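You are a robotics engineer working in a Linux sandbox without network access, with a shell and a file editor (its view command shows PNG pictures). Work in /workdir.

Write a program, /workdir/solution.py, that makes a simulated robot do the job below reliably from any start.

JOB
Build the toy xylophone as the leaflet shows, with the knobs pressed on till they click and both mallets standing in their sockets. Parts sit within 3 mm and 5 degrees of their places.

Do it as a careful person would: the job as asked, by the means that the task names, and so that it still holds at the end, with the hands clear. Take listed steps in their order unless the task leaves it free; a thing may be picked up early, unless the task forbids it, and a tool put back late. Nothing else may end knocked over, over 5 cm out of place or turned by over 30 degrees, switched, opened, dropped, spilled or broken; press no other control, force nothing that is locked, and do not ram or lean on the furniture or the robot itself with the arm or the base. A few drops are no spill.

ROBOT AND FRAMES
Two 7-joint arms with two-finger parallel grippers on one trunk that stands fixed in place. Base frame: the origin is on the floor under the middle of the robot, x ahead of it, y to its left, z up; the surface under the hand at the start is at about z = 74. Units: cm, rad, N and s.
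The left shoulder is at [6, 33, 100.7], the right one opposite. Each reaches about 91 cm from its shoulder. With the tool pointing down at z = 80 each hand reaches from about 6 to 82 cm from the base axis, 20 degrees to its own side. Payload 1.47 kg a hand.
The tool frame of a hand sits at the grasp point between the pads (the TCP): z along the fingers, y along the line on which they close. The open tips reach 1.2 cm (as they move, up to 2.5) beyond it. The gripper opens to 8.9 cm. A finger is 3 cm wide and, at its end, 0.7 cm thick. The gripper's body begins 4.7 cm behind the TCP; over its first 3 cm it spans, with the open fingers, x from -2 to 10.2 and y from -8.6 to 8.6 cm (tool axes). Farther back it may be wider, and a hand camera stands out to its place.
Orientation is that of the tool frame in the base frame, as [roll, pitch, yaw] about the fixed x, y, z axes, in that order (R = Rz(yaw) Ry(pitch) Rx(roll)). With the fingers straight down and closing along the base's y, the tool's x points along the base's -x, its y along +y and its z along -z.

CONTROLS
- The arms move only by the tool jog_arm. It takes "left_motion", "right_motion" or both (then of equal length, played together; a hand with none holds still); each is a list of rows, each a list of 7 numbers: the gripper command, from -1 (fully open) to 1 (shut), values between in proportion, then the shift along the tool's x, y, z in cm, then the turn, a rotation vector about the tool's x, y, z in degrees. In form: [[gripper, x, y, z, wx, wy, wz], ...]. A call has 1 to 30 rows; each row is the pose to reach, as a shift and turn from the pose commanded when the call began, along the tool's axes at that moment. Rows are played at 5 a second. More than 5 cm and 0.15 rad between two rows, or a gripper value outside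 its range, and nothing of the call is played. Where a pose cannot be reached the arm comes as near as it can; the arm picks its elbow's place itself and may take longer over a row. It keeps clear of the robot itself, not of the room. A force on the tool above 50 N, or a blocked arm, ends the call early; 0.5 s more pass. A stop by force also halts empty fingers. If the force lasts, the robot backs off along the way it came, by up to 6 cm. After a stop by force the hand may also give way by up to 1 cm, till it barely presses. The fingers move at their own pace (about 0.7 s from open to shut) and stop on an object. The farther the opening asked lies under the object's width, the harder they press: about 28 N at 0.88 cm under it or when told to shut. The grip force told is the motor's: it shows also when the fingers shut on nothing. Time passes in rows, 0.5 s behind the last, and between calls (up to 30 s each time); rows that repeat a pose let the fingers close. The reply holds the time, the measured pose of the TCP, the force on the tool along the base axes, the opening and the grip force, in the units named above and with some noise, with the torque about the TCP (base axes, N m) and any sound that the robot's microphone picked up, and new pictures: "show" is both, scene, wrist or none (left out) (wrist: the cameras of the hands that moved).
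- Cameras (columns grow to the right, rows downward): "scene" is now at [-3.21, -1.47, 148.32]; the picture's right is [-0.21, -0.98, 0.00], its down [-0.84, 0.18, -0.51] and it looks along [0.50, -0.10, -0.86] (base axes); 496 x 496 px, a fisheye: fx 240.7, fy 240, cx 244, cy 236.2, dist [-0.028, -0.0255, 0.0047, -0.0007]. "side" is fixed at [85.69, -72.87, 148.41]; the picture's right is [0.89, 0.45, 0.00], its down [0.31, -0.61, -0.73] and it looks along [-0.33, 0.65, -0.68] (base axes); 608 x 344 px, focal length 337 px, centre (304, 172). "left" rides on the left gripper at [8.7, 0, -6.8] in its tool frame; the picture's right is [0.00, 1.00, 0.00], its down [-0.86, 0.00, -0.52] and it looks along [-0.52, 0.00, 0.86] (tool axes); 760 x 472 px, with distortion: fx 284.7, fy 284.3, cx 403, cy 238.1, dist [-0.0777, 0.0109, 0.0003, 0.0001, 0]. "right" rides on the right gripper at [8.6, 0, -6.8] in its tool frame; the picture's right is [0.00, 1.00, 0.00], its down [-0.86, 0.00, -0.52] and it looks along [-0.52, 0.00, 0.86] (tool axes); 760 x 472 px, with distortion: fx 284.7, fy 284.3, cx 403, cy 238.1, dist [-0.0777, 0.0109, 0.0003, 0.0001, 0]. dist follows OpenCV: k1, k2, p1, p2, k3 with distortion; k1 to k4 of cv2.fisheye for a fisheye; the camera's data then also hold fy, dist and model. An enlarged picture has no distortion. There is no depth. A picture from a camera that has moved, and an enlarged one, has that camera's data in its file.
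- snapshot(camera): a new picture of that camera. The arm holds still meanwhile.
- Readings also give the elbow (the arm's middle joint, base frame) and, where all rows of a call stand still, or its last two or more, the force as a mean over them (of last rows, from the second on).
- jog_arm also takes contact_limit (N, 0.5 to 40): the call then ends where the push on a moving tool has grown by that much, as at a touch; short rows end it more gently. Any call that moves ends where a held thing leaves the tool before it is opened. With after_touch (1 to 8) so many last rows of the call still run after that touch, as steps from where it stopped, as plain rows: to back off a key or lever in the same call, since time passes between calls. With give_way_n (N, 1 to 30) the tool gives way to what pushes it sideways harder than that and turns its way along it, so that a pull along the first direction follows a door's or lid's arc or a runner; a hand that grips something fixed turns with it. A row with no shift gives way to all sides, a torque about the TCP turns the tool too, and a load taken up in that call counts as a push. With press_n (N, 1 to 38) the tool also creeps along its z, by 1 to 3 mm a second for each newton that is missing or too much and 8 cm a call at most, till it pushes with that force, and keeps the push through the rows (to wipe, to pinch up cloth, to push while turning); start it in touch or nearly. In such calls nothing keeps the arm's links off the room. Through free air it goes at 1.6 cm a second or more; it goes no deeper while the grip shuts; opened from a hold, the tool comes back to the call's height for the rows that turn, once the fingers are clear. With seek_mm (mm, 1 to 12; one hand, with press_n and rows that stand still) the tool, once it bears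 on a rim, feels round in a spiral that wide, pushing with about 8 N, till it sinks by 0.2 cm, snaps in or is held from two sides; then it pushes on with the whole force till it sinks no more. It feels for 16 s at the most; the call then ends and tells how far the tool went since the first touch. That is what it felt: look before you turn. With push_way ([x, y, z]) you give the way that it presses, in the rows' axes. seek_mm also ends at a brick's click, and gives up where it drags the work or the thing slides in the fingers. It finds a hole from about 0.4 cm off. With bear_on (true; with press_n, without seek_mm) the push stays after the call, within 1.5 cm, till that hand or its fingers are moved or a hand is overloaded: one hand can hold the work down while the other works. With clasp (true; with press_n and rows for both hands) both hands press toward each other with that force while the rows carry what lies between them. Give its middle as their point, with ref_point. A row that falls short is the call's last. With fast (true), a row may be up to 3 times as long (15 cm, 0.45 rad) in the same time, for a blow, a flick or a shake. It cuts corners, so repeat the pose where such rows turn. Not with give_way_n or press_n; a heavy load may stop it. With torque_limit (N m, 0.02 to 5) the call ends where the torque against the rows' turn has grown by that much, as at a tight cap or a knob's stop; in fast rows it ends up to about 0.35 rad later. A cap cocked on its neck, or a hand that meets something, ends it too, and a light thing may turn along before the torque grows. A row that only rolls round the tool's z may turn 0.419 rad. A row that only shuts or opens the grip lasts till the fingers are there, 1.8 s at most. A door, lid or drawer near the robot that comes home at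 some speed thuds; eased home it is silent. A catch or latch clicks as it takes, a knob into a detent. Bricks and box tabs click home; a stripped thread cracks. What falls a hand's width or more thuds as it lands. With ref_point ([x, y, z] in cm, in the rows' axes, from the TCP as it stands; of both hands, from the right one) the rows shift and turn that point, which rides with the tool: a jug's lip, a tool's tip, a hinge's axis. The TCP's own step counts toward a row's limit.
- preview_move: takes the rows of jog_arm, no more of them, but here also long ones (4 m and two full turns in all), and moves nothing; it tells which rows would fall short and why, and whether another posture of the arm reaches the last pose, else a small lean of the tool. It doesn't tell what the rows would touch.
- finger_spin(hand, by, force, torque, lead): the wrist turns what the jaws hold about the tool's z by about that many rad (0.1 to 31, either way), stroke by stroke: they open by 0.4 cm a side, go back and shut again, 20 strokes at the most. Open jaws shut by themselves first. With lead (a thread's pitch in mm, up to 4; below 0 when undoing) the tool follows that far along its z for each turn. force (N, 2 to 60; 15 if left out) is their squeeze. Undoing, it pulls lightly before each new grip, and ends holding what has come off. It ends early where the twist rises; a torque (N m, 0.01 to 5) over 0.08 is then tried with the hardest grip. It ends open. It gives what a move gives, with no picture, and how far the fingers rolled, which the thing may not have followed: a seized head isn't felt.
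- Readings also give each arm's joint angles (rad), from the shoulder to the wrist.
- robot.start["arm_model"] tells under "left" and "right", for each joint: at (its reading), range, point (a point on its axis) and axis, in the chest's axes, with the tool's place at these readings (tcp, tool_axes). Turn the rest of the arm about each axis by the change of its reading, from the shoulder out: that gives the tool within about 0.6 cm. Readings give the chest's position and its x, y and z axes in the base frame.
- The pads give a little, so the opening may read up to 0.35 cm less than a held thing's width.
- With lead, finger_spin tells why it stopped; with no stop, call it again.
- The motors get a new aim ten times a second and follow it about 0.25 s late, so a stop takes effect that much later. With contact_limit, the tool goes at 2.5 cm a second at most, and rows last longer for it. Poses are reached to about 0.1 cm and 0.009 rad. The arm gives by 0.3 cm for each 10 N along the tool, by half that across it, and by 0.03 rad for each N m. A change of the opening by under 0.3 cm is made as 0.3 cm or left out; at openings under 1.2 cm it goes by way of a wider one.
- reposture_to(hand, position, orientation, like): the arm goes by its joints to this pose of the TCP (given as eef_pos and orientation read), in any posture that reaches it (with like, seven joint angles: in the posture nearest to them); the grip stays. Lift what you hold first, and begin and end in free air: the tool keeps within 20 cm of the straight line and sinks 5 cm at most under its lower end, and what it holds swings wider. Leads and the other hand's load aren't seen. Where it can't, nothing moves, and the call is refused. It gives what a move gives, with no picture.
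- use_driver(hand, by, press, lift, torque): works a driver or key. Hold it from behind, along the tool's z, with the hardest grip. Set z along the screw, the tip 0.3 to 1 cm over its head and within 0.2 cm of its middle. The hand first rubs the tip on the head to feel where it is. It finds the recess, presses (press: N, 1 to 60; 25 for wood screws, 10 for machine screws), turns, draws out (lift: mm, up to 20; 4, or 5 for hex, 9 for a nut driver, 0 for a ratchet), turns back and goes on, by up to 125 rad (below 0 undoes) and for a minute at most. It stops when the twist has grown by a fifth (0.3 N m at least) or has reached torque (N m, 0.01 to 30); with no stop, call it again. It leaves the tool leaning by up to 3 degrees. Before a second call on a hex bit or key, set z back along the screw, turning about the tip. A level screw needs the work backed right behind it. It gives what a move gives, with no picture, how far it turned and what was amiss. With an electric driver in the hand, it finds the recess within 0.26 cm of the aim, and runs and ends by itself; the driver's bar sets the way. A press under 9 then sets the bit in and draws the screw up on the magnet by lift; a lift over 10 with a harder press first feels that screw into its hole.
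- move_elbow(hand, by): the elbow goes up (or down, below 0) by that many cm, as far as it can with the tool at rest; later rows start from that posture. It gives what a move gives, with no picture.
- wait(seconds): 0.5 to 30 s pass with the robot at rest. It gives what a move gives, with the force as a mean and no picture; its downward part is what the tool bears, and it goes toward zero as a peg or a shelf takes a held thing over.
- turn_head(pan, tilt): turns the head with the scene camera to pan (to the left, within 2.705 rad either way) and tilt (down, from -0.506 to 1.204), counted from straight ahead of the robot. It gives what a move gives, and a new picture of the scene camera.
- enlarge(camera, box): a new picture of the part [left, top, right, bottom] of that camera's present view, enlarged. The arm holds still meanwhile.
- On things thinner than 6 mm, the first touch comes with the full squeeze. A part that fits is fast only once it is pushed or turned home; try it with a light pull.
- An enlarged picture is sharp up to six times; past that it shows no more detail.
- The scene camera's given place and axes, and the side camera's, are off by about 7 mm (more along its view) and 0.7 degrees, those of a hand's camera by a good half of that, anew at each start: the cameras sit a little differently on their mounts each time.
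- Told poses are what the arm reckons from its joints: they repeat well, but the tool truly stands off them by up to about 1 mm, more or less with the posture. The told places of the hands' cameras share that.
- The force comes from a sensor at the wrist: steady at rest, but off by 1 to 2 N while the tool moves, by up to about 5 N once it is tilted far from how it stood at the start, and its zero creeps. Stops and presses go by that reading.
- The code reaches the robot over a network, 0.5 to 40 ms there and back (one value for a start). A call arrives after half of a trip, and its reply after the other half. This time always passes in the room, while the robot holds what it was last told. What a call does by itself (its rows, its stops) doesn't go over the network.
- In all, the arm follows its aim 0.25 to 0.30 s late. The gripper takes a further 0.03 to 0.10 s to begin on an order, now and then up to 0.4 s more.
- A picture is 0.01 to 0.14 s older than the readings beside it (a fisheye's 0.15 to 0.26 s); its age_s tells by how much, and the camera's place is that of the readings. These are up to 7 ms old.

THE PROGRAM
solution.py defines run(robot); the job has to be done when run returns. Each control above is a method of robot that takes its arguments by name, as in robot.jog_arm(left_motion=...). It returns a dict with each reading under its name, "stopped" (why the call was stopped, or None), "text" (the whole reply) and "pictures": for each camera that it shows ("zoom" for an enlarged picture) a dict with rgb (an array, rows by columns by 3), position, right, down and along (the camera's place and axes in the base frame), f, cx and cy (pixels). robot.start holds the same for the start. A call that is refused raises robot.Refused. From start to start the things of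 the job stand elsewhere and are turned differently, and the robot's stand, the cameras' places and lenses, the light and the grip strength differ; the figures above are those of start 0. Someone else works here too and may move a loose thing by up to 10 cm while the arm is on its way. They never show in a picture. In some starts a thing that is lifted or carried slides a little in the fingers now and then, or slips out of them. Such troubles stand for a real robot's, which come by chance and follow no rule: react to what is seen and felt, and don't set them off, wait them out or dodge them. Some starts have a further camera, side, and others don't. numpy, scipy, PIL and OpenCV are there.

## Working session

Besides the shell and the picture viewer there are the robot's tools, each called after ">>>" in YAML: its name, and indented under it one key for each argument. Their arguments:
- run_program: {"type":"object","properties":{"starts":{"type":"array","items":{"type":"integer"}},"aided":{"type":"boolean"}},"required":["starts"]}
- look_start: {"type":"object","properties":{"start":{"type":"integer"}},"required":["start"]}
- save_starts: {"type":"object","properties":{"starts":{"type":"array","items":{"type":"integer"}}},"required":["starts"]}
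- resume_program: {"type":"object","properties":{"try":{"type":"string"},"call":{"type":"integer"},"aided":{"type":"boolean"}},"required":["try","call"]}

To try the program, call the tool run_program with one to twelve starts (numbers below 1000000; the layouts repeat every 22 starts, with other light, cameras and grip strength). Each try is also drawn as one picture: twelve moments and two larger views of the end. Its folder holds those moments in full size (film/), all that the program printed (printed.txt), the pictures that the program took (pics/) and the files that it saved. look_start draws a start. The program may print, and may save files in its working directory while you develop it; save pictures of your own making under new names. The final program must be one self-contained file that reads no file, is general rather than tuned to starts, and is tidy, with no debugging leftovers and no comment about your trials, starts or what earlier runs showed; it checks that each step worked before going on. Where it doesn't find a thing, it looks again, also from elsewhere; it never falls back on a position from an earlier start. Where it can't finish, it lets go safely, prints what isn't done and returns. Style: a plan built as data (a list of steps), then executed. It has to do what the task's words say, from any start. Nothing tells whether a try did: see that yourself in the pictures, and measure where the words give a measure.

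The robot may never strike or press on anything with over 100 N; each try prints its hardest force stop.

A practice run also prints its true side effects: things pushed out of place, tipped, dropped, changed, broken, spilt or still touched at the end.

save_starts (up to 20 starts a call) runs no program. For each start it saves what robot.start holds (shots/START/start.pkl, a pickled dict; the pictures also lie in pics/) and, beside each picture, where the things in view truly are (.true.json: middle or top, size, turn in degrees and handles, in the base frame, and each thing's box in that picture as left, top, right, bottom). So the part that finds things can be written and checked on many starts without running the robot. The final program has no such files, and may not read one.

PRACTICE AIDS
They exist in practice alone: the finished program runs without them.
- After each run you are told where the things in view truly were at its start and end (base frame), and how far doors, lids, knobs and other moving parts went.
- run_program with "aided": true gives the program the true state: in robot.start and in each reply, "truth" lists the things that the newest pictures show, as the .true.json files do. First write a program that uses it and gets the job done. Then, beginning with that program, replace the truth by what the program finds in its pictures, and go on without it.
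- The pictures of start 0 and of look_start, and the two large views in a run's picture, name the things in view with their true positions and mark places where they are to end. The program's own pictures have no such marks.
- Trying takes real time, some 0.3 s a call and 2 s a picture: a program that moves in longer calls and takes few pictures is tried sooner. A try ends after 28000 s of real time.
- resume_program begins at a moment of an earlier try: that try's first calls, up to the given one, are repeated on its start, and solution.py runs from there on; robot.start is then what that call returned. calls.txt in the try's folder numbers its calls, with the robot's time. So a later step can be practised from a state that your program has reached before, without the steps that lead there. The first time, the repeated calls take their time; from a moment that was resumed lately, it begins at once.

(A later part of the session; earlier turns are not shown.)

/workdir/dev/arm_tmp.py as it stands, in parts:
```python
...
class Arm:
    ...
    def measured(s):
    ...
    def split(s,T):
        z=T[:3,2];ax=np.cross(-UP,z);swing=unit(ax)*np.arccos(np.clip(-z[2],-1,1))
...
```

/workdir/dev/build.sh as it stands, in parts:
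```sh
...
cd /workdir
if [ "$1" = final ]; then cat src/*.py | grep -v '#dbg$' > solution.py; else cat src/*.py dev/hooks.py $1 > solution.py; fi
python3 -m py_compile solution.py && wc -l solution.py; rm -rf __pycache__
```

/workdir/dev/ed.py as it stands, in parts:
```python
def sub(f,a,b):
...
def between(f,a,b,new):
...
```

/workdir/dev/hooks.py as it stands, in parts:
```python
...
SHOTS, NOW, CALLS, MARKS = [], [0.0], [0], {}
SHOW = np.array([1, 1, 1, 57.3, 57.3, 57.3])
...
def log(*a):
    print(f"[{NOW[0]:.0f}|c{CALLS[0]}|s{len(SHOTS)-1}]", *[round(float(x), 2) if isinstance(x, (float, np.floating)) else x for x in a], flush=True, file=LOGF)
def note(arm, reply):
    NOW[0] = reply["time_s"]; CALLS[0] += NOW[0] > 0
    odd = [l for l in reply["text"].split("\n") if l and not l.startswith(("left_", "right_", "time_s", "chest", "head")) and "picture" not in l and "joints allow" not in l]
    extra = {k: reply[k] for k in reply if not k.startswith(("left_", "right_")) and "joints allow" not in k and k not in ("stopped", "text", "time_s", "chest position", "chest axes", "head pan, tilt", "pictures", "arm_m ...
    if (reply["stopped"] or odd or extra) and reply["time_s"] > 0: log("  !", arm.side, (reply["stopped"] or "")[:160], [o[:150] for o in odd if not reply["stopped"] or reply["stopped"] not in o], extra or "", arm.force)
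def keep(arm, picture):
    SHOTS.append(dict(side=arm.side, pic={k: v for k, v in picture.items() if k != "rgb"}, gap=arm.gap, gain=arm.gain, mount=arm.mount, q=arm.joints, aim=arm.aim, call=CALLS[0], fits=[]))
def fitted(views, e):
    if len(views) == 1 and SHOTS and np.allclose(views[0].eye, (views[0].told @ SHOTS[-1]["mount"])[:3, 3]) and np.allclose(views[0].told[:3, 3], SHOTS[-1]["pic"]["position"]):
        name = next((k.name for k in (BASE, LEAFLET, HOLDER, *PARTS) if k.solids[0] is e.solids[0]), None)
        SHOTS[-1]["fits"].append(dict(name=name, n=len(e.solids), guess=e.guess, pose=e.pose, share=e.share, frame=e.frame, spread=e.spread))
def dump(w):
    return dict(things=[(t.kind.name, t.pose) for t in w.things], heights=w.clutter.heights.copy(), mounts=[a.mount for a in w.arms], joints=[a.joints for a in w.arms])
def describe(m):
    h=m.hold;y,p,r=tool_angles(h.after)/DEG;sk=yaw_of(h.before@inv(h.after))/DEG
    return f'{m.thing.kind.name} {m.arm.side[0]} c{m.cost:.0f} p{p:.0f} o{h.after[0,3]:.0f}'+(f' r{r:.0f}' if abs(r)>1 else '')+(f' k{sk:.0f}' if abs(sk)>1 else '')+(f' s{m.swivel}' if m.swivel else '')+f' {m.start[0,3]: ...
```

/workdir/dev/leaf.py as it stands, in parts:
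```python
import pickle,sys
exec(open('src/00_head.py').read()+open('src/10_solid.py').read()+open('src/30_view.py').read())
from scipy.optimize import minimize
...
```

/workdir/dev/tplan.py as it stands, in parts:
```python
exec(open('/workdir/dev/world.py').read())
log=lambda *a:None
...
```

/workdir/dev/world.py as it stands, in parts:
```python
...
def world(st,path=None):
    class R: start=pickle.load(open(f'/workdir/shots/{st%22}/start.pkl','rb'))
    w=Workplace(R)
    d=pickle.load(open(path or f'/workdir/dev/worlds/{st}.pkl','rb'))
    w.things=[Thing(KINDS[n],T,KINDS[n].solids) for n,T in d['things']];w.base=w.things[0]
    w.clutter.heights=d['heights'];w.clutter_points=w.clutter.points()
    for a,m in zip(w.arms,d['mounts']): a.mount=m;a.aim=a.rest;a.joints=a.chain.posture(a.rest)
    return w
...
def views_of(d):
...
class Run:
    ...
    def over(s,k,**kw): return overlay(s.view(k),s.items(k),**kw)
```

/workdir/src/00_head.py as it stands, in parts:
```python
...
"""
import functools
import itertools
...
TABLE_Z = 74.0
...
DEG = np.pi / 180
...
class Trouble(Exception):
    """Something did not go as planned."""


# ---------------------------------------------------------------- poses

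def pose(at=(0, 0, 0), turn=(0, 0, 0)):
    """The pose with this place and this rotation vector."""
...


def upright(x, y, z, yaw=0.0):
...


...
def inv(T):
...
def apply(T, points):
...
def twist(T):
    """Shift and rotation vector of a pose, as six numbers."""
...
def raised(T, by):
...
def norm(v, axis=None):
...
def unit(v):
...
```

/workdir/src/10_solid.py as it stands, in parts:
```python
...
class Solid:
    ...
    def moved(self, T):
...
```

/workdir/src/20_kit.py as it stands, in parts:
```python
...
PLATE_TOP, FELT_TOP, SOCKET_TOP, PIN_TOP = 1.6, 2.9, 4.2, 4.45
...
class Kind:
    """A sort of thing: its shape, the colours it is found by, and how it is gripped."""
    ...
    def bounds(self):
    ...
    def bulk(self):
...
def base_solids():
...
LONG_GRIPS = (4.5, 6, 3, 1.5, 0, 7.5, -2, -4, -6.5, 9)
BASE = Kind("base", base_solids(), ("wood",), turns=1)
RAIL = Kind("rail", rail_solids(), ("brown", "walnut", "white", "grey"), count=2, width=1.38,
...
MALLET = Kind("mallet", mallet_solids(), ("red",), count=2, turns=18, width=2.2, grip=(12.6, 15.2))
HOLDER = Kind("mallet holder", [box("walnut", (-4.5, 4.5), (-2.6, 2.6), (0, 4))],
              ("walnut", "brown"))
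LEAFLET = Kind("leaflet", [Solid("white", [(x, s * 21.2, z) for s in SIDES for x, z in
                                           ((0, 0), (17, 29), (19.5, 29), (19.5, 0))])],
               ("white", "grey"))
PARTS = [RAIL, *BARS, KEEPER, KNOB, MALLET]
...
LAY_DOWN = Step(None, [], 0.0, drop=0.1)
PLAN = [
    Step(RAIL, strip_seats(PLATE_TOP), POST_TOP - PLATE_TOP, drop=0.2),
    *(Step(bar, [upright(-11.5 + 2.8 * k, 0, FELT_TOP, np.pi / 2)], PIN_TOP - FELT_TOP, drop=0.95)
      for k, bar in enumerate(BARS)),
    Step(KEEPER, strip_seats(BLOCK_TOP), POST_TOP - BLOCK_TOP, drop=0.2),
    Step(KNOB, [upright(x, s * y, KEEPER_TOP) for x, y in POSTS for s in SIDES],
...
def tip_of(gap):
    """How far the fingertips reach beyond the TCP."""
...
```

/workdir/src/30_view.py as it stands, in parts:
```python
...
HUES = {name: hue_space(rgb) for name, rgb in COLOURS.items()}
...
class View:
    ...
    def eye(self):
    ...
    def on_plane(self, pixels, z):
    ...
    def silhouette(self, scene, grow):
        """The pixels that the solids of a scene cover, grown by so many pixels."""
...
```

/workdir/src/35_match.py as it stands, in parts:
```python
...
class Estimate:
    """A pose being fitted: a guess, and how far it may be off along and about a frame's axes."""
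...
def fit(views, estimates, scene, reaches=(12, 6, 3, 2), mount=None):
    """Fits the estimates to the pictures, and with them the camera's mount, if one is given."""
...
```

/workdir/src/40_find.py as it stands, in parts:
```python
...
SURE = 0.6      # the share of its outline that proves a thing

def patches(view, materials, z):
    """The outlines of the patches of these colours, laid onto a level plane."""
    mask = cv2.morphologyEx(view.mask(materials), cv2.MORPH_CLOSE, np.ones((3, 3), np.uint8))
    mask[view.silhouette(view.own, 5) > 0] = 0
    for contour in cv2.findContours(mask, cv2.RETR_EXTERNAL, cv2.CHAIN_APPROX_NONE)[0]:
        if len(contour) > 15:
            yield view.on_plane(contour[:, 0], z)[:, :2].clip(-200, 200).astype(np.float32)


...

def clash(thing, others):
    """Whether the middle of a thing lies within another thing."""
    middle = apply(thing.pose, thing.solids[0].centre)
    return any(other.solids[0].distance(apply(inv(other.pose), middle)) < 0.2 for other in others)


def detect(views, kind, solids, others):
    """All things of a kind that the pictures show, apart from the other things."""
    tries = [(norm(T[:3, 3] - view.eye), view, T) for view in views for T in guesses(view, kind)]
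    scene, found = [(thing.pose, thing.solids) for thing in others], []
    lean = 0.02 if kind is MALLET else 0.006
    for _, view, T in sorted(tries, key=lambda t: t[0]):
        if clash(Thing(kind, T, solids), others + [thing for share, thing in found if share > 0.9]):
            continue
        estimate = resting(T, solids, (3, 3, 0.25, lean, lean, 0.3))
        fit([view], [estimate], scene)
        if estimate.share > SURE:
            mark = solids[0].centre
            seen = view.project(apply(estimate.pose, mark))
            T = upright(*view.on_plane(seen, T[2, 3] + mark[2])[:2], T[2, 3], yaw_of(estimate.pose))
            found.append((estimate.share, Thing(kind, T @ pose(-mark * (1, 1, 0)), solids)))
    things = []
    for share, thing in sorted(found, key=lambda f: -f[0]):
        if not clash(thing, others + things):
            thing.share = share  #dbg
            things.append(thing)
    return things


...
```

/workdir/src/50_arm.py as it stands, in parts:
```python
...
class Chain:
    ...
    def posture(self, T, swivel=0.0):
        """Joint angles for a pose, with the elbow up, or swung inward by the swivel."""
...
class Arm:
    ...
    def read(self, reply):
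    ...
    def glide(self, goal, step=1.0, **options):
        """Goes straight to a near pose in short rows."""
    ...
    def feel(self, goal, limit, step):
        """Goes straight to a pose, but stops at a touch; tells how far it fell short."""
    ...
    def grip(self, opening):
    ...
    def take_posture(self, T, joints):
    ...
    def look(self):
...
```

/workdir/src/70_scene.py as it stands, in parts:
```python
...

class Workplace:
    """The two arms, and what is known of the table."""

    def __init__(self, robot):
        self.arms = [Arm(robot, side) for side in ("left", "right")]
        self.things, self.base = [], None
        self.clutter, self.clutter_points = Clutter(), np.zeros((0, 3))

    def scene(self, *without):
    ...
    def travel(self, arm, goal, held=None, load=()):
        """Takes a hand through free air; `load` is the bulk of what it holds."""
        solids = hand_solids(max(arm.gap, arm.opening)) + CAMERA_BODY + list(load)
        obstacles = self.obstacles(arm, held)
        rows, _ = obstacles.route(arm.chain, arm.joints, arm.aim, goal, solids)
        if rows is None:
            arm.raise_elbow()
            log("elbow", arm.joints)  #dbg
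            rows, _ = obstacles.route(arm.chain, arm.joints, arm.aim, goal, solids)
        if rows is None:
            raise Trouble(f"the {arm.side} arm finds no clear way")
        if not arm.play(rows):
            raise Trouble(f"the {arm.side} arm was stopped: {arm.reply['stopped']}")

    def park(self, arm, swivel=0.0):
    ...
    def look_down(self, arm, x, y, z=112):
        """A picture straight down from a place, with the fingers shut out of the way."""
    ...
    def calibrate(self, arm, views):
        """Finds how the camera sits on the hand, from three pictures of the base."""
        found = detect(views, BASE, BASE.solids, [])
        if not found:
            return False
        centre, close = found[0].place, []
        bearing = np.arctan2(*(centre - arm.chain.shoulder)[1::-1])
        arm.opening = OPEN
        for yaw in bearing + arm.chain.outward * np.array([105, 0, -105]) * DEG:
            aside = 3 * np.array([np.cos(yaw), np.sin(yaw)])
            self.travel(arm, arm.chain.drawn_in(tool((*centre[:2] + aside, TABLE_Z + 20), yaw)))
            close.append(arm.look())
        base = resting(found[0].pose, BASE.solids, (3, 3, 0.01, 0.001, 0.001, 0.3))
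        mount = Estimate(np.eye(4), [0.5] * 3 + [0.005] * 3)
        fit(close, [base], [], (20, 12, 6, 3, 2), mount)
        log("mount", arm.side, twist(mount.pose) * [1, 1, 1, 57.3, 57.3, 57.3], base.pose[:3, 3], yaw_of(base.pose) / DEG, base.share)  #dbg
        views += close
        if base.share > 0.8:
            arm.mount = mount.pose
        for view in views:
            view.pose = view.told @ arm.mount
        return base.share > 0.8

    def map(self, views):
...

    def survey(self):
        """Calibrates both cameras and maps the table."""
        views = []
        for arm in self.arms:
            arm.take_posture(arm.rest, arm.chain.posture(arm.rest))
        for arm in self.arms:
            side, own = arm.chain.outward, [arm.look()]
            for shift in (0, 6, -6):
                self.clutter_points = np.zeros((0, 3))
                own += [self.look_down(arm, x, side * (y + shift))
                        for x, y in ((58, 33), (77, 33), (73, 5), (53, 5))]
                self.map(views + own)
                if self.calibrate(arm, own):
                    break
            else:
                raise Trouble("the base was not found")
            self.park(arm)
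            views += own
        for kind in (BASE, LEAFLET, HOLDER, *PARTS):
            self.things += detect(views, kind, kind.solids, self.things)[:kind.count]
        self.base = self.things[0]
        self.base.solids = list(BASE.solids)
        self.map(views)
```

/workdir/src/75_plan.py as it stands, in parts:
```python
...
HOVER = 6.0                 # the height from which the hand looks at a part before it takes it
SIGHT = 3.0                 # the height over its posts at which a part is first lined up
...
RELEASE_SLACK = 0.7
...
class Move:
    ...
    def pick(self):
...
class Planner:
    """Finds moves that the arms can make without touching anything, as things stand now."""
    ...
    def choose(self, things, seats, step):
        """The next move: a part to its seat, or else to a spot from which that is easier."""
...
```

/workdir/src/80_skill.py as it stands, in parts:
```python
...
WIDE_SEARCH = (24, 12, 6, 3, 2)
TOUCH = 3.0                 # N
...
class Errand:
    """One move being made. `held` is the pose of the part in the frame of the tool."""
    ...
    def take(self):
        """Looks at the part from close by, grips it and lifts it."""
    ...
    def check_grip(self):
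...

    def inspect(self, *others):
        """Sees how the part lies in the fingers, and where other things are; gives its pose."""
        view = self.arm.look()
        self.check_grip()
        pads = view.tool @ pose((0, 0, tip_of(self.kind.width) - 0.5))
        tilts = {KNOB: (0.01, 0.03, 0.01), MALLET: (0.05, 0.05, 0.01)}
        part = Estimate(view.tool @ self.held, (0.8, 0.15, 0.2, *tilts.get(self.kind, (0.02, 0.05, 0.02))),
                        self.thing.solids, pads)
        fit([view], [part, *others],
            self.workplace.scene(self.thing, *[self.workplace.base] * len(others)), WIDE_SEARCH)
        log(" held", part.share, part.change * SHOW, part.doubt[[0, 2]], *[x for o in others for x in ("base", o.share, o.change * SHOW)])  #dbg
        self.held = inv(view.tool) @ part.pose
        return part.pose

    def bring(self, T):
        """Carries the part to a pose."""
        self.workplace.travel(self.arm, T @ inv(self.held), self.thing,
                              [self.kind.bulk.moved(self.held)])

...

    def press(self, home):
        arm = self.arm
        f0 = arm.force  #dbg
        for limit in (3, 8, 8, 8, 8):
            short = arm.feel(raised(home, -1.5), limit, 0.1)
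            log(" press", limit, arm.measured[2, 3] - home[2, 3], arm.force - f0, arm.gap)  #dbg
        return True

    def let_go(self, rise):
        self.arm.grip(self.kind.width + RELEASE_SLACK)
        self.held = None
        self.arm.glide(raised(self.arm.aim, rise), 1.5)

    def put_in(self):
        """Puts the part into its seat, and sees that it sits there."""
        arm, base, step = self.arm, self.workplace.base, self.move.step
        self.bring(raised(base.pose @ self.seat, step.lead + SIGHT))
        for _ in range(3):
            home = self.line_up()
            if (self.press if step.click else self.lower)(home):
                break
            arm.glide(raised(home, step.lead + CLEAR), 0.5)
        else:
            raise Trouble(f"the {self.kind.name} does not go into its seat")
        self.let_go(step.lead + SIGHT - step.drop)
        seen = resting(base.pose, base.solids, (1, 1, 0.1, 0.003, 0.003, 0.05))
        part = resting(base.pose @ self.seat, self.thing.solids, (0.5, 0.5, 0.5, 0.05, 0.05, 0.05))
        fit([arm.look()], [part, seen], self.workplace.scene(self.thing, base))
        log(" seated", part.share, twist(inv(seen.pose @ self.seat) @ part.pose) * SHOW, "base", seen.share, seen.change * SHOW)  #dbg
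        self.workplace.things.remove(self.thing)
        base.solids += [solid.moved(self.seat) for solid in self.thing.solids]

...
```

```bash
cd /workdir
python3 - <<'E'
exec(open('dev/ed.py').read())
s=open('src/20_kit.py').read().replace('1.38','1.4').replace('0.69','0.7');open('src/20_kit.py','w').write(s)
sub('src/20_kit.py','BASE = Kind("base", base_solids(), ("wood",), turns=1)','BASE = Kind("base", base_solids(), ("wood",), turns=1)')
# detection: seeds and masks
between('src/40_find.py','def patches','def clash','''def patches(view, materials, z, hidden):
    """The outlines of the patches of these colours, laid onto a level plane."""
    mask = cv2.morphologyEx(view.mask(materials), cv2.MORPH_CLOSE, np.ones((3, 3), np.uint8))
    mask[view.silhouette(view.own + hidden, 5) > 0] = 0
    for contour in cv2.findContours(mask, cv2.RETR_EXTERNAL, cv2.CHAIN_APPROX_NONE)[0]:
        if len(contour) > 15:
            yield view.on_plane(contour[:, 0], z)[:, :2].clip(-200, 200).astype(np.float32)


def guesses(view, kind, solids, hidden):
    """Rough poses of such things, from patches of the right colour and size."""
    paints = {*kind.paints, *(solid.material for solid in solids[len(kind.solids):])} & set(HUES)
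    if kind is LEAFLET:
        for patch in patches(view, paints, TABLE_Z, hidden):
            corners = cv2.approxPolyDP(patch, 0.8, True)[:, 0]
            for a, b in zip(corners, np.roll(corners, 1, 0)):
                if abs(norm(a - b) - 2 * kind.bounds[1, 1]) < 3 and abs(unit(a - b)[0]) < 0.6:
                    yield upright(*(a + b) / 2, TABLE_Z, np.arctan((b - a)[0] / (a - b)[1]))
        return
    mark = kind.solids[0]
    z = TABLE_Z + 0.5 * (kind is MALLET)
    size = (kind.bounds[1] - kind.bounds[0])[:2]
    for patch in patches(view, paints, z + mark.centre[2], hidden):
        centre, sides, angle = cv2.minAreaRect(patch)
        slant = norm(centre - view.eye[:2]) / (view.eye[2] - z)
        excess = np.sort(sides)[::-1] - size
        if slant < 1.6 and (excess > -0.4 - 0.12 * size).all() and (excess < 1.5 + 3 * slant).all():
            yaw = (angle + 90 * (sides[0] < sides[1])) * DEG
            for turn in (0, np.pi) if kind.turns == 1 else (0,):
                yield upright(*centre, z, yaw + turn)


''')
between('src/40_find.py','def detect','    scene, found =','''def detect(views, kind, solids, others=(), seeds=(), hidden=()):
    """All things of a kind that the pictures show, apart from the other things, the surest first.

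    `seeds` are further poses to try, and the scene `hidden` is left out of the search."""
    tries = [(norm(T[:3, 3] - view.eye), view, T) for view in views
             for T in (*guesses(view, kind, solids, list(hidden)), *seeds)]
    others = list(others)
''')
sub('src/40_find.py','''        if estimate.share > SURE:''','''        if estimate.share > SURE and estimate.doubt[:2].max() < 0.5:''')
sub('src/70_scene.py','''        self.things, self.base = [], None
''','''        self.things, self.base, self.seated = [], None, []
''')
sub('src/70_scene.py','detect(views, BASE, BASE.solids, [])','detect(views, BASE, BASE.solids)')
between('src/70_scene.py','    def survey(self):',None,'''    def look_round(self, arm, attempt):
        """Pictures of an arm's side of the table, from other places at each attempt."""
        views, (dx, dy) = [], SURVEY_SHIFTS[attempt % len(SURVEY_SHIFTS)]
        for x, y in SURVEY_PLACES:
            with contextlib.suppress(NoWay):
                views.append(self.look_down(arm, x + dx, arm.chain.outward * (y + dy)))
        return views

    def take_stock(self, views):
        """Finds the base and all that lies about, and maps the rest."""
        known, self.things, hidden = self.things, [], []
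        for kind in (BASE, LEAFLET, HOLDER, *PARTS):
            seats = [seat for seated, seat in self.seated if seated is kind]
            if len(seats) == kind.count:
                continue
            solids = self.base.solids if kind is BASE and self.base else list(kind.solids)
            self.things += detect(views, kind, solids, self.things,
                                  [thing.pose for thing in known if thing.kind is kind],
                                  [(self.base.pose @ seat, kind.solids) for seat in seats]
                                  )[:kind.count - len(seats)]
            if not self.things:
                self.things = known
                raise Trouble("the base was not found")
            self.base = self.things[0]
        self.map(views)
        log("stock", [k.name for k in (BASE, LEAFLET, HOLDER, *PARTS) if sum(t.kind is k for t in self.things) + sum(s is k for s, _ in self.seated) < k.count], [(t.kind.name, t.place[:2].round(1)) for t in self.things if known and not any(o.kind is t.kind and norm(o.place - t.place) < 1 for o in known)])  #dbg

    def get_ready(self):
        """Calibrates both cameras and takes stock."""
        views = []
        for arm in self.arms:
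            arm.take_posture(arm.rest, arm.chain.posture(arm.rest))
        for arm in self.arms:
            own = [arm.look()]
            for attempt in range(len(SURVEY_SHIFTS)):
                self.clutter_points = np.zeros((0, 3))
                own += self.look_round(arm, attempt)
                self.map(views + own)
                if self.calibrate(arm, own):
                    break
            else:
                raise Trouble("the base was not found")
            self.park(arm)
            views += own
        self.take_stock(views)

    def look_again(self, attempt):
        views = []
        for arm in self.arms:
            self.park(arm)
        for arm in self.arms:
            views += [arm.look(), *self.look_round(arm, attempt)]
            self.park(arm)
        self.take_stock(views)

    def free_seats(self, step):
        """The poses of the seats of a step that are still empty."""
        return [self.base.pose @ seat for seat in step.seats if not any(
            kind is step.kind and norm((seat - taken)[:3, 3]) < 1 for kind, taken in self.seated)]


''')
sub('src/70_scene.py','known, self.things, hidden = self.things, [], []','known, self.things = self.things, []')
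sub('src/70_scene.py','''class Workplace:''','''SURVEY_PLACES = ((58, 33), (77, 33), (73, 5), (53, 5))
SURVEY_SHIFTS = ((0, 0), (-6, 7), (-14, -5), (2, -7))


class Workplace:''')
sub('src/70_scene.py','raise Trouble(f"the {arm.side} arm finds no clear way")','raise NoWay(f"the {arm.side} arm finds no clear way")')
sub('src/00_head.py','''    """Something did not go as planned."""
''','''    """Something did not go as planned."""


class NoWay(Trouble):
    """An arm cannot get to a pose, and has not moved."""
''')
sub('src/00_head.py','import functools','import contextlib\nimport functools')
between('src/80_skill.py','    def inspect','    def bring','''    def inspect(self, *others):
        """Sees how the part lies in the fingers, and where other things are; gives its pose."""
        view = self.arm.look()
        self.check_grip()
        guess = view.tool @ self.held
        pads = guess @ pose(apply(inv(self.held), (0, 0, tip_of(self.kind.width) - 0.5)))
        sway = 0.05 if self.kind is MALLET else 0.002
        scene = self.workplace.scene(self.thing, *[self.workplace.base] * len(others))
        part = Estimate(guess, (0.5, 0.15, 0.01, sway, sway, 0.02), self.thing.solids, pads)
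        fit([view], [part, *others], scene, WIDE_SEARCH)
        slid = Estimate(guess, (1, 0.15, 0.3, 0.05, 0.15, 0.05), self.thing.solids, pads)
        fit([view], [slid], scene + [(other.pose, other.solids) for other in others], WIDE_SEARCH)
        log(" held", part.share, part.change * SHOW, "loose", slid.share, slid.change * SHOW, "true", true_change(self.kind, guess, pads), *[x for o in others for x in ("base", o.share, o.change[:3])])  #dbg
        if slid.share > part.share + 0.15:
            part, self.held = slid, inv(view.tool) @ slid.pose
        return part.pose

''')
between('src/80_skill.py','    def press(self','    def let_go','''    def press(self, home):
        arm = self.arm
        arm.feel(home, TOUCH, 0.15)
        log(" touch at", arm.measured[2, 3] - home[2, 3])  #dbg
        if arm.measured[2, 3] - home[2, 3] > self.move.step.lead - 0.12:
            return False
        for limit in (10, 20, 30, 40):
            arm.feel(raised(home, -1.5), limit, 0.1)
            log(" press", limit, arm.measured[2, 3] - home[2, 3], arm.force, arm.gap)  #dbg
            if "click" in arm.reply["text"]:
                break
        return True

''')
between('src/80_skill.py','        self.workplace.things.remove(self.thing)',None,'''        off = twist(inv(seen.pose @ self.seat) @ part.pose)
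        if part.share < 0.5 or norm(off[:2]) > 0.4 or off[2] > 0.5:
            self.thing.pose = part.pose
            raise Trouble(f"the {self.kind.name} does not sit right")
        self.workplace.things.remove(self.thing)
        self.workplace.seated.append((self.kind, self.seat))
        base.solids += [solid.moved(self.seat) for solid in self.thing.solids]

    def lay_down(self, goal):
        """Lays the part on the table."""
        place = raised(goal @ self.move.hold.after, 0.1)
        self.workplace.travel(self.arm, raised(place, SIGHT + (self.kind is MALLET)), self.thing,
                              [self.kind.bulk.moved(self.held)])
        self.arm.feel(place, TOUCH, 0.4)
        self.let_go(SIGHT)
        self.thing.pose = goal

    def make(self):
        self.take()
        if self.move.step is LAY_DOWN:
            self.lay_down(self.move.goal)
            self.thing.fetched = True
        else:
            self.put_in()
        self.workplace.park(self.arm, self.move.swivel)

    def give_up(self):
        """Puts the part back if the hand still has it, and draws the hand clear."""
        arm = self.arm
        if self.held is not None and arm.gap > self.kind.width - 0.5:
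            self.lay_down(self.move.start)
        elif arm.aim[2, 3] < self.move.pick[2, 3] + HOVER - 0.5:
            arm.grip(max(self.move.opening, arm.gap + RELEASE_SLACK))
            arm.glide(raised(arm.aim, HOVER), 1.5)


''')
E
cat > src/90_run.py <<'E'
# ---------------------------------------------------------------- the job

PATIENCE = 5                # so many setbacks in one step, and the job is given up


def carry_out(workplace, step):
    """Fills the seats of one step, looking the table over anew after each setback."""
    setbacks = 0
    while seats := workplace.free_seats(step):
        things = [thing for thing in workplace.things if thing.kind is step.kind]
        move = things and Planner(workplace).choose(things, seats, step)
        errand = move and Errand(workplace, move)
        try:
            if not errand:
                raise Trouble(f"no {step.kind.name} was found within reach")
            mark(workplace, move)  #dbg
            errand.make()
        except Trouble as trouble:
            log("TROUBLE", trouble); print(f"[{NOW[0]:.0f}]", trouble)  #dbg
            if errand:
                errand.give_up()
            setbacks += 1
            if setbacks == PATIENCE:
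                raise
            workplace.look_again(setbacks - 1)


def run(robot):
    workplace = Workplace(robot)
    steps = list(PLAN)
    try:
        workplace.get_ready()
        while steps:
            carry_out(workplace, steps[0])
            del steps[0]
        print("The xylophone is built.")
    except (Trouble, robot.Refused) as trouble:
        print(f"Stopped: {trouble}. Not fitted:", ", ".join(step.kind.name for step in steps))
E
python3 - <<'E'
exec(open('dev/ed.py').read())
between('dev/hooks.py','def note','def keep','''def note(arm, reply):
    NOW[0] = reply["time_s"]; CALLS[0] += NOW[0] > 0
    odd = [l for l in reply["text"].split("\\n") if l and not l.startswith(("left_", "right_", "time_s", "chest", "head", "stopped", "truth")) and "picture" not in l and "joints allow" not in l]
    stop = reply["stopped"] or ""
    if "as much as was asked" in stop and len(stop) < 190: stop = ""
    if (stop or odd) and reply["time_s"] > 0: log("  !", arm.side, stop[:200], [o[:200] for o in odd], arm.force)
def true_change(kind, guess, frame):
    truth = SHOTS[-1].get("truth")
    if not truth: return ""
    truth = truth["things"] if isinstance(truth, dict) else truth
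    mid = apply(guess, kind.bounds.mean(0))
    near = min((t for t in truth if kind.name in t["name"]), key=lambda t: norm(t["centre"] - mid), default=None)
    if near is None or norm(near["centre"] - mid) > 8: return "-"
    return f"{(near['centre'] - mid) @ frame[:3, :3]} t{near['tilt']}"
def mark(w, move):
    log("MOVE", describe(move))
    MARKS[CALLS[0]] = dict(dump(w), seated=[(k.name, s) for k, s in w.seated], gains=[a.gain for a in w.arms], aims=[a.aim for a in w.arms], openings=[a.opening for a in w.arms], fetched=[t.fetched for t in w.things])
''')
sub('dev/hooks.py','call=CALLS[0], fits=[]','call=CALLS[0], truth=arm.reply.get("truth"), fits=[]')
sub('dev/hooks.py','heights=w.clutter.heights.copy()','heights=w.clutter.heights.astype(np.uint8)')
sub('dev/world.py',"w.clutter.heights=d['heights']","w.clutter.heights=d['heights'].astype(float)")
E
cat > dev/run_b.py <<'E'
_run = run
def run(robot):
    try: _run(robot)
    except Exception as t:
        import traceback; log(traceback.format_exc()); print("CRASH", repr(t))
    finally:
        pickle.dump(dict(shots=SHOTS, marks=MARKS), open("log.pkl", "wb"))
E
cat > dev/tstock.py <<'E'
exec(open('/workdir/dev/world.py').read())
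for st in map(int,sys.argv[1:]):
    d=pickle.load(open(f'runs/011_start{st}/log.pkl','rb'));V=views_of(d);w=world(st);t=time.time();w.base.solids=list(w.base.solids)
    w.take_stock([V[i] for i in(0,1,2,3,4,8,9,10,11,12)]);print(st,len(w.things),round(time.time()-t,1))
    w.things=[];w.base=None;t=time.time();w.take_stock(V);print(st,len(w.things),round(time.time()-t,1))
E
python3 dev/tstock.py 16 20; dev/build.sh dev/run_b.py
```

```text
[0|c0|s-1] stock [] []
16 21 6.0
[0|c0|s-1] stock [] []
16 21 4.7
[0|c0|s-1] stock [] []
20 21 5.6
[0|c0|s-1] stock [] []
20 21 4.4
1597 solution.py
```

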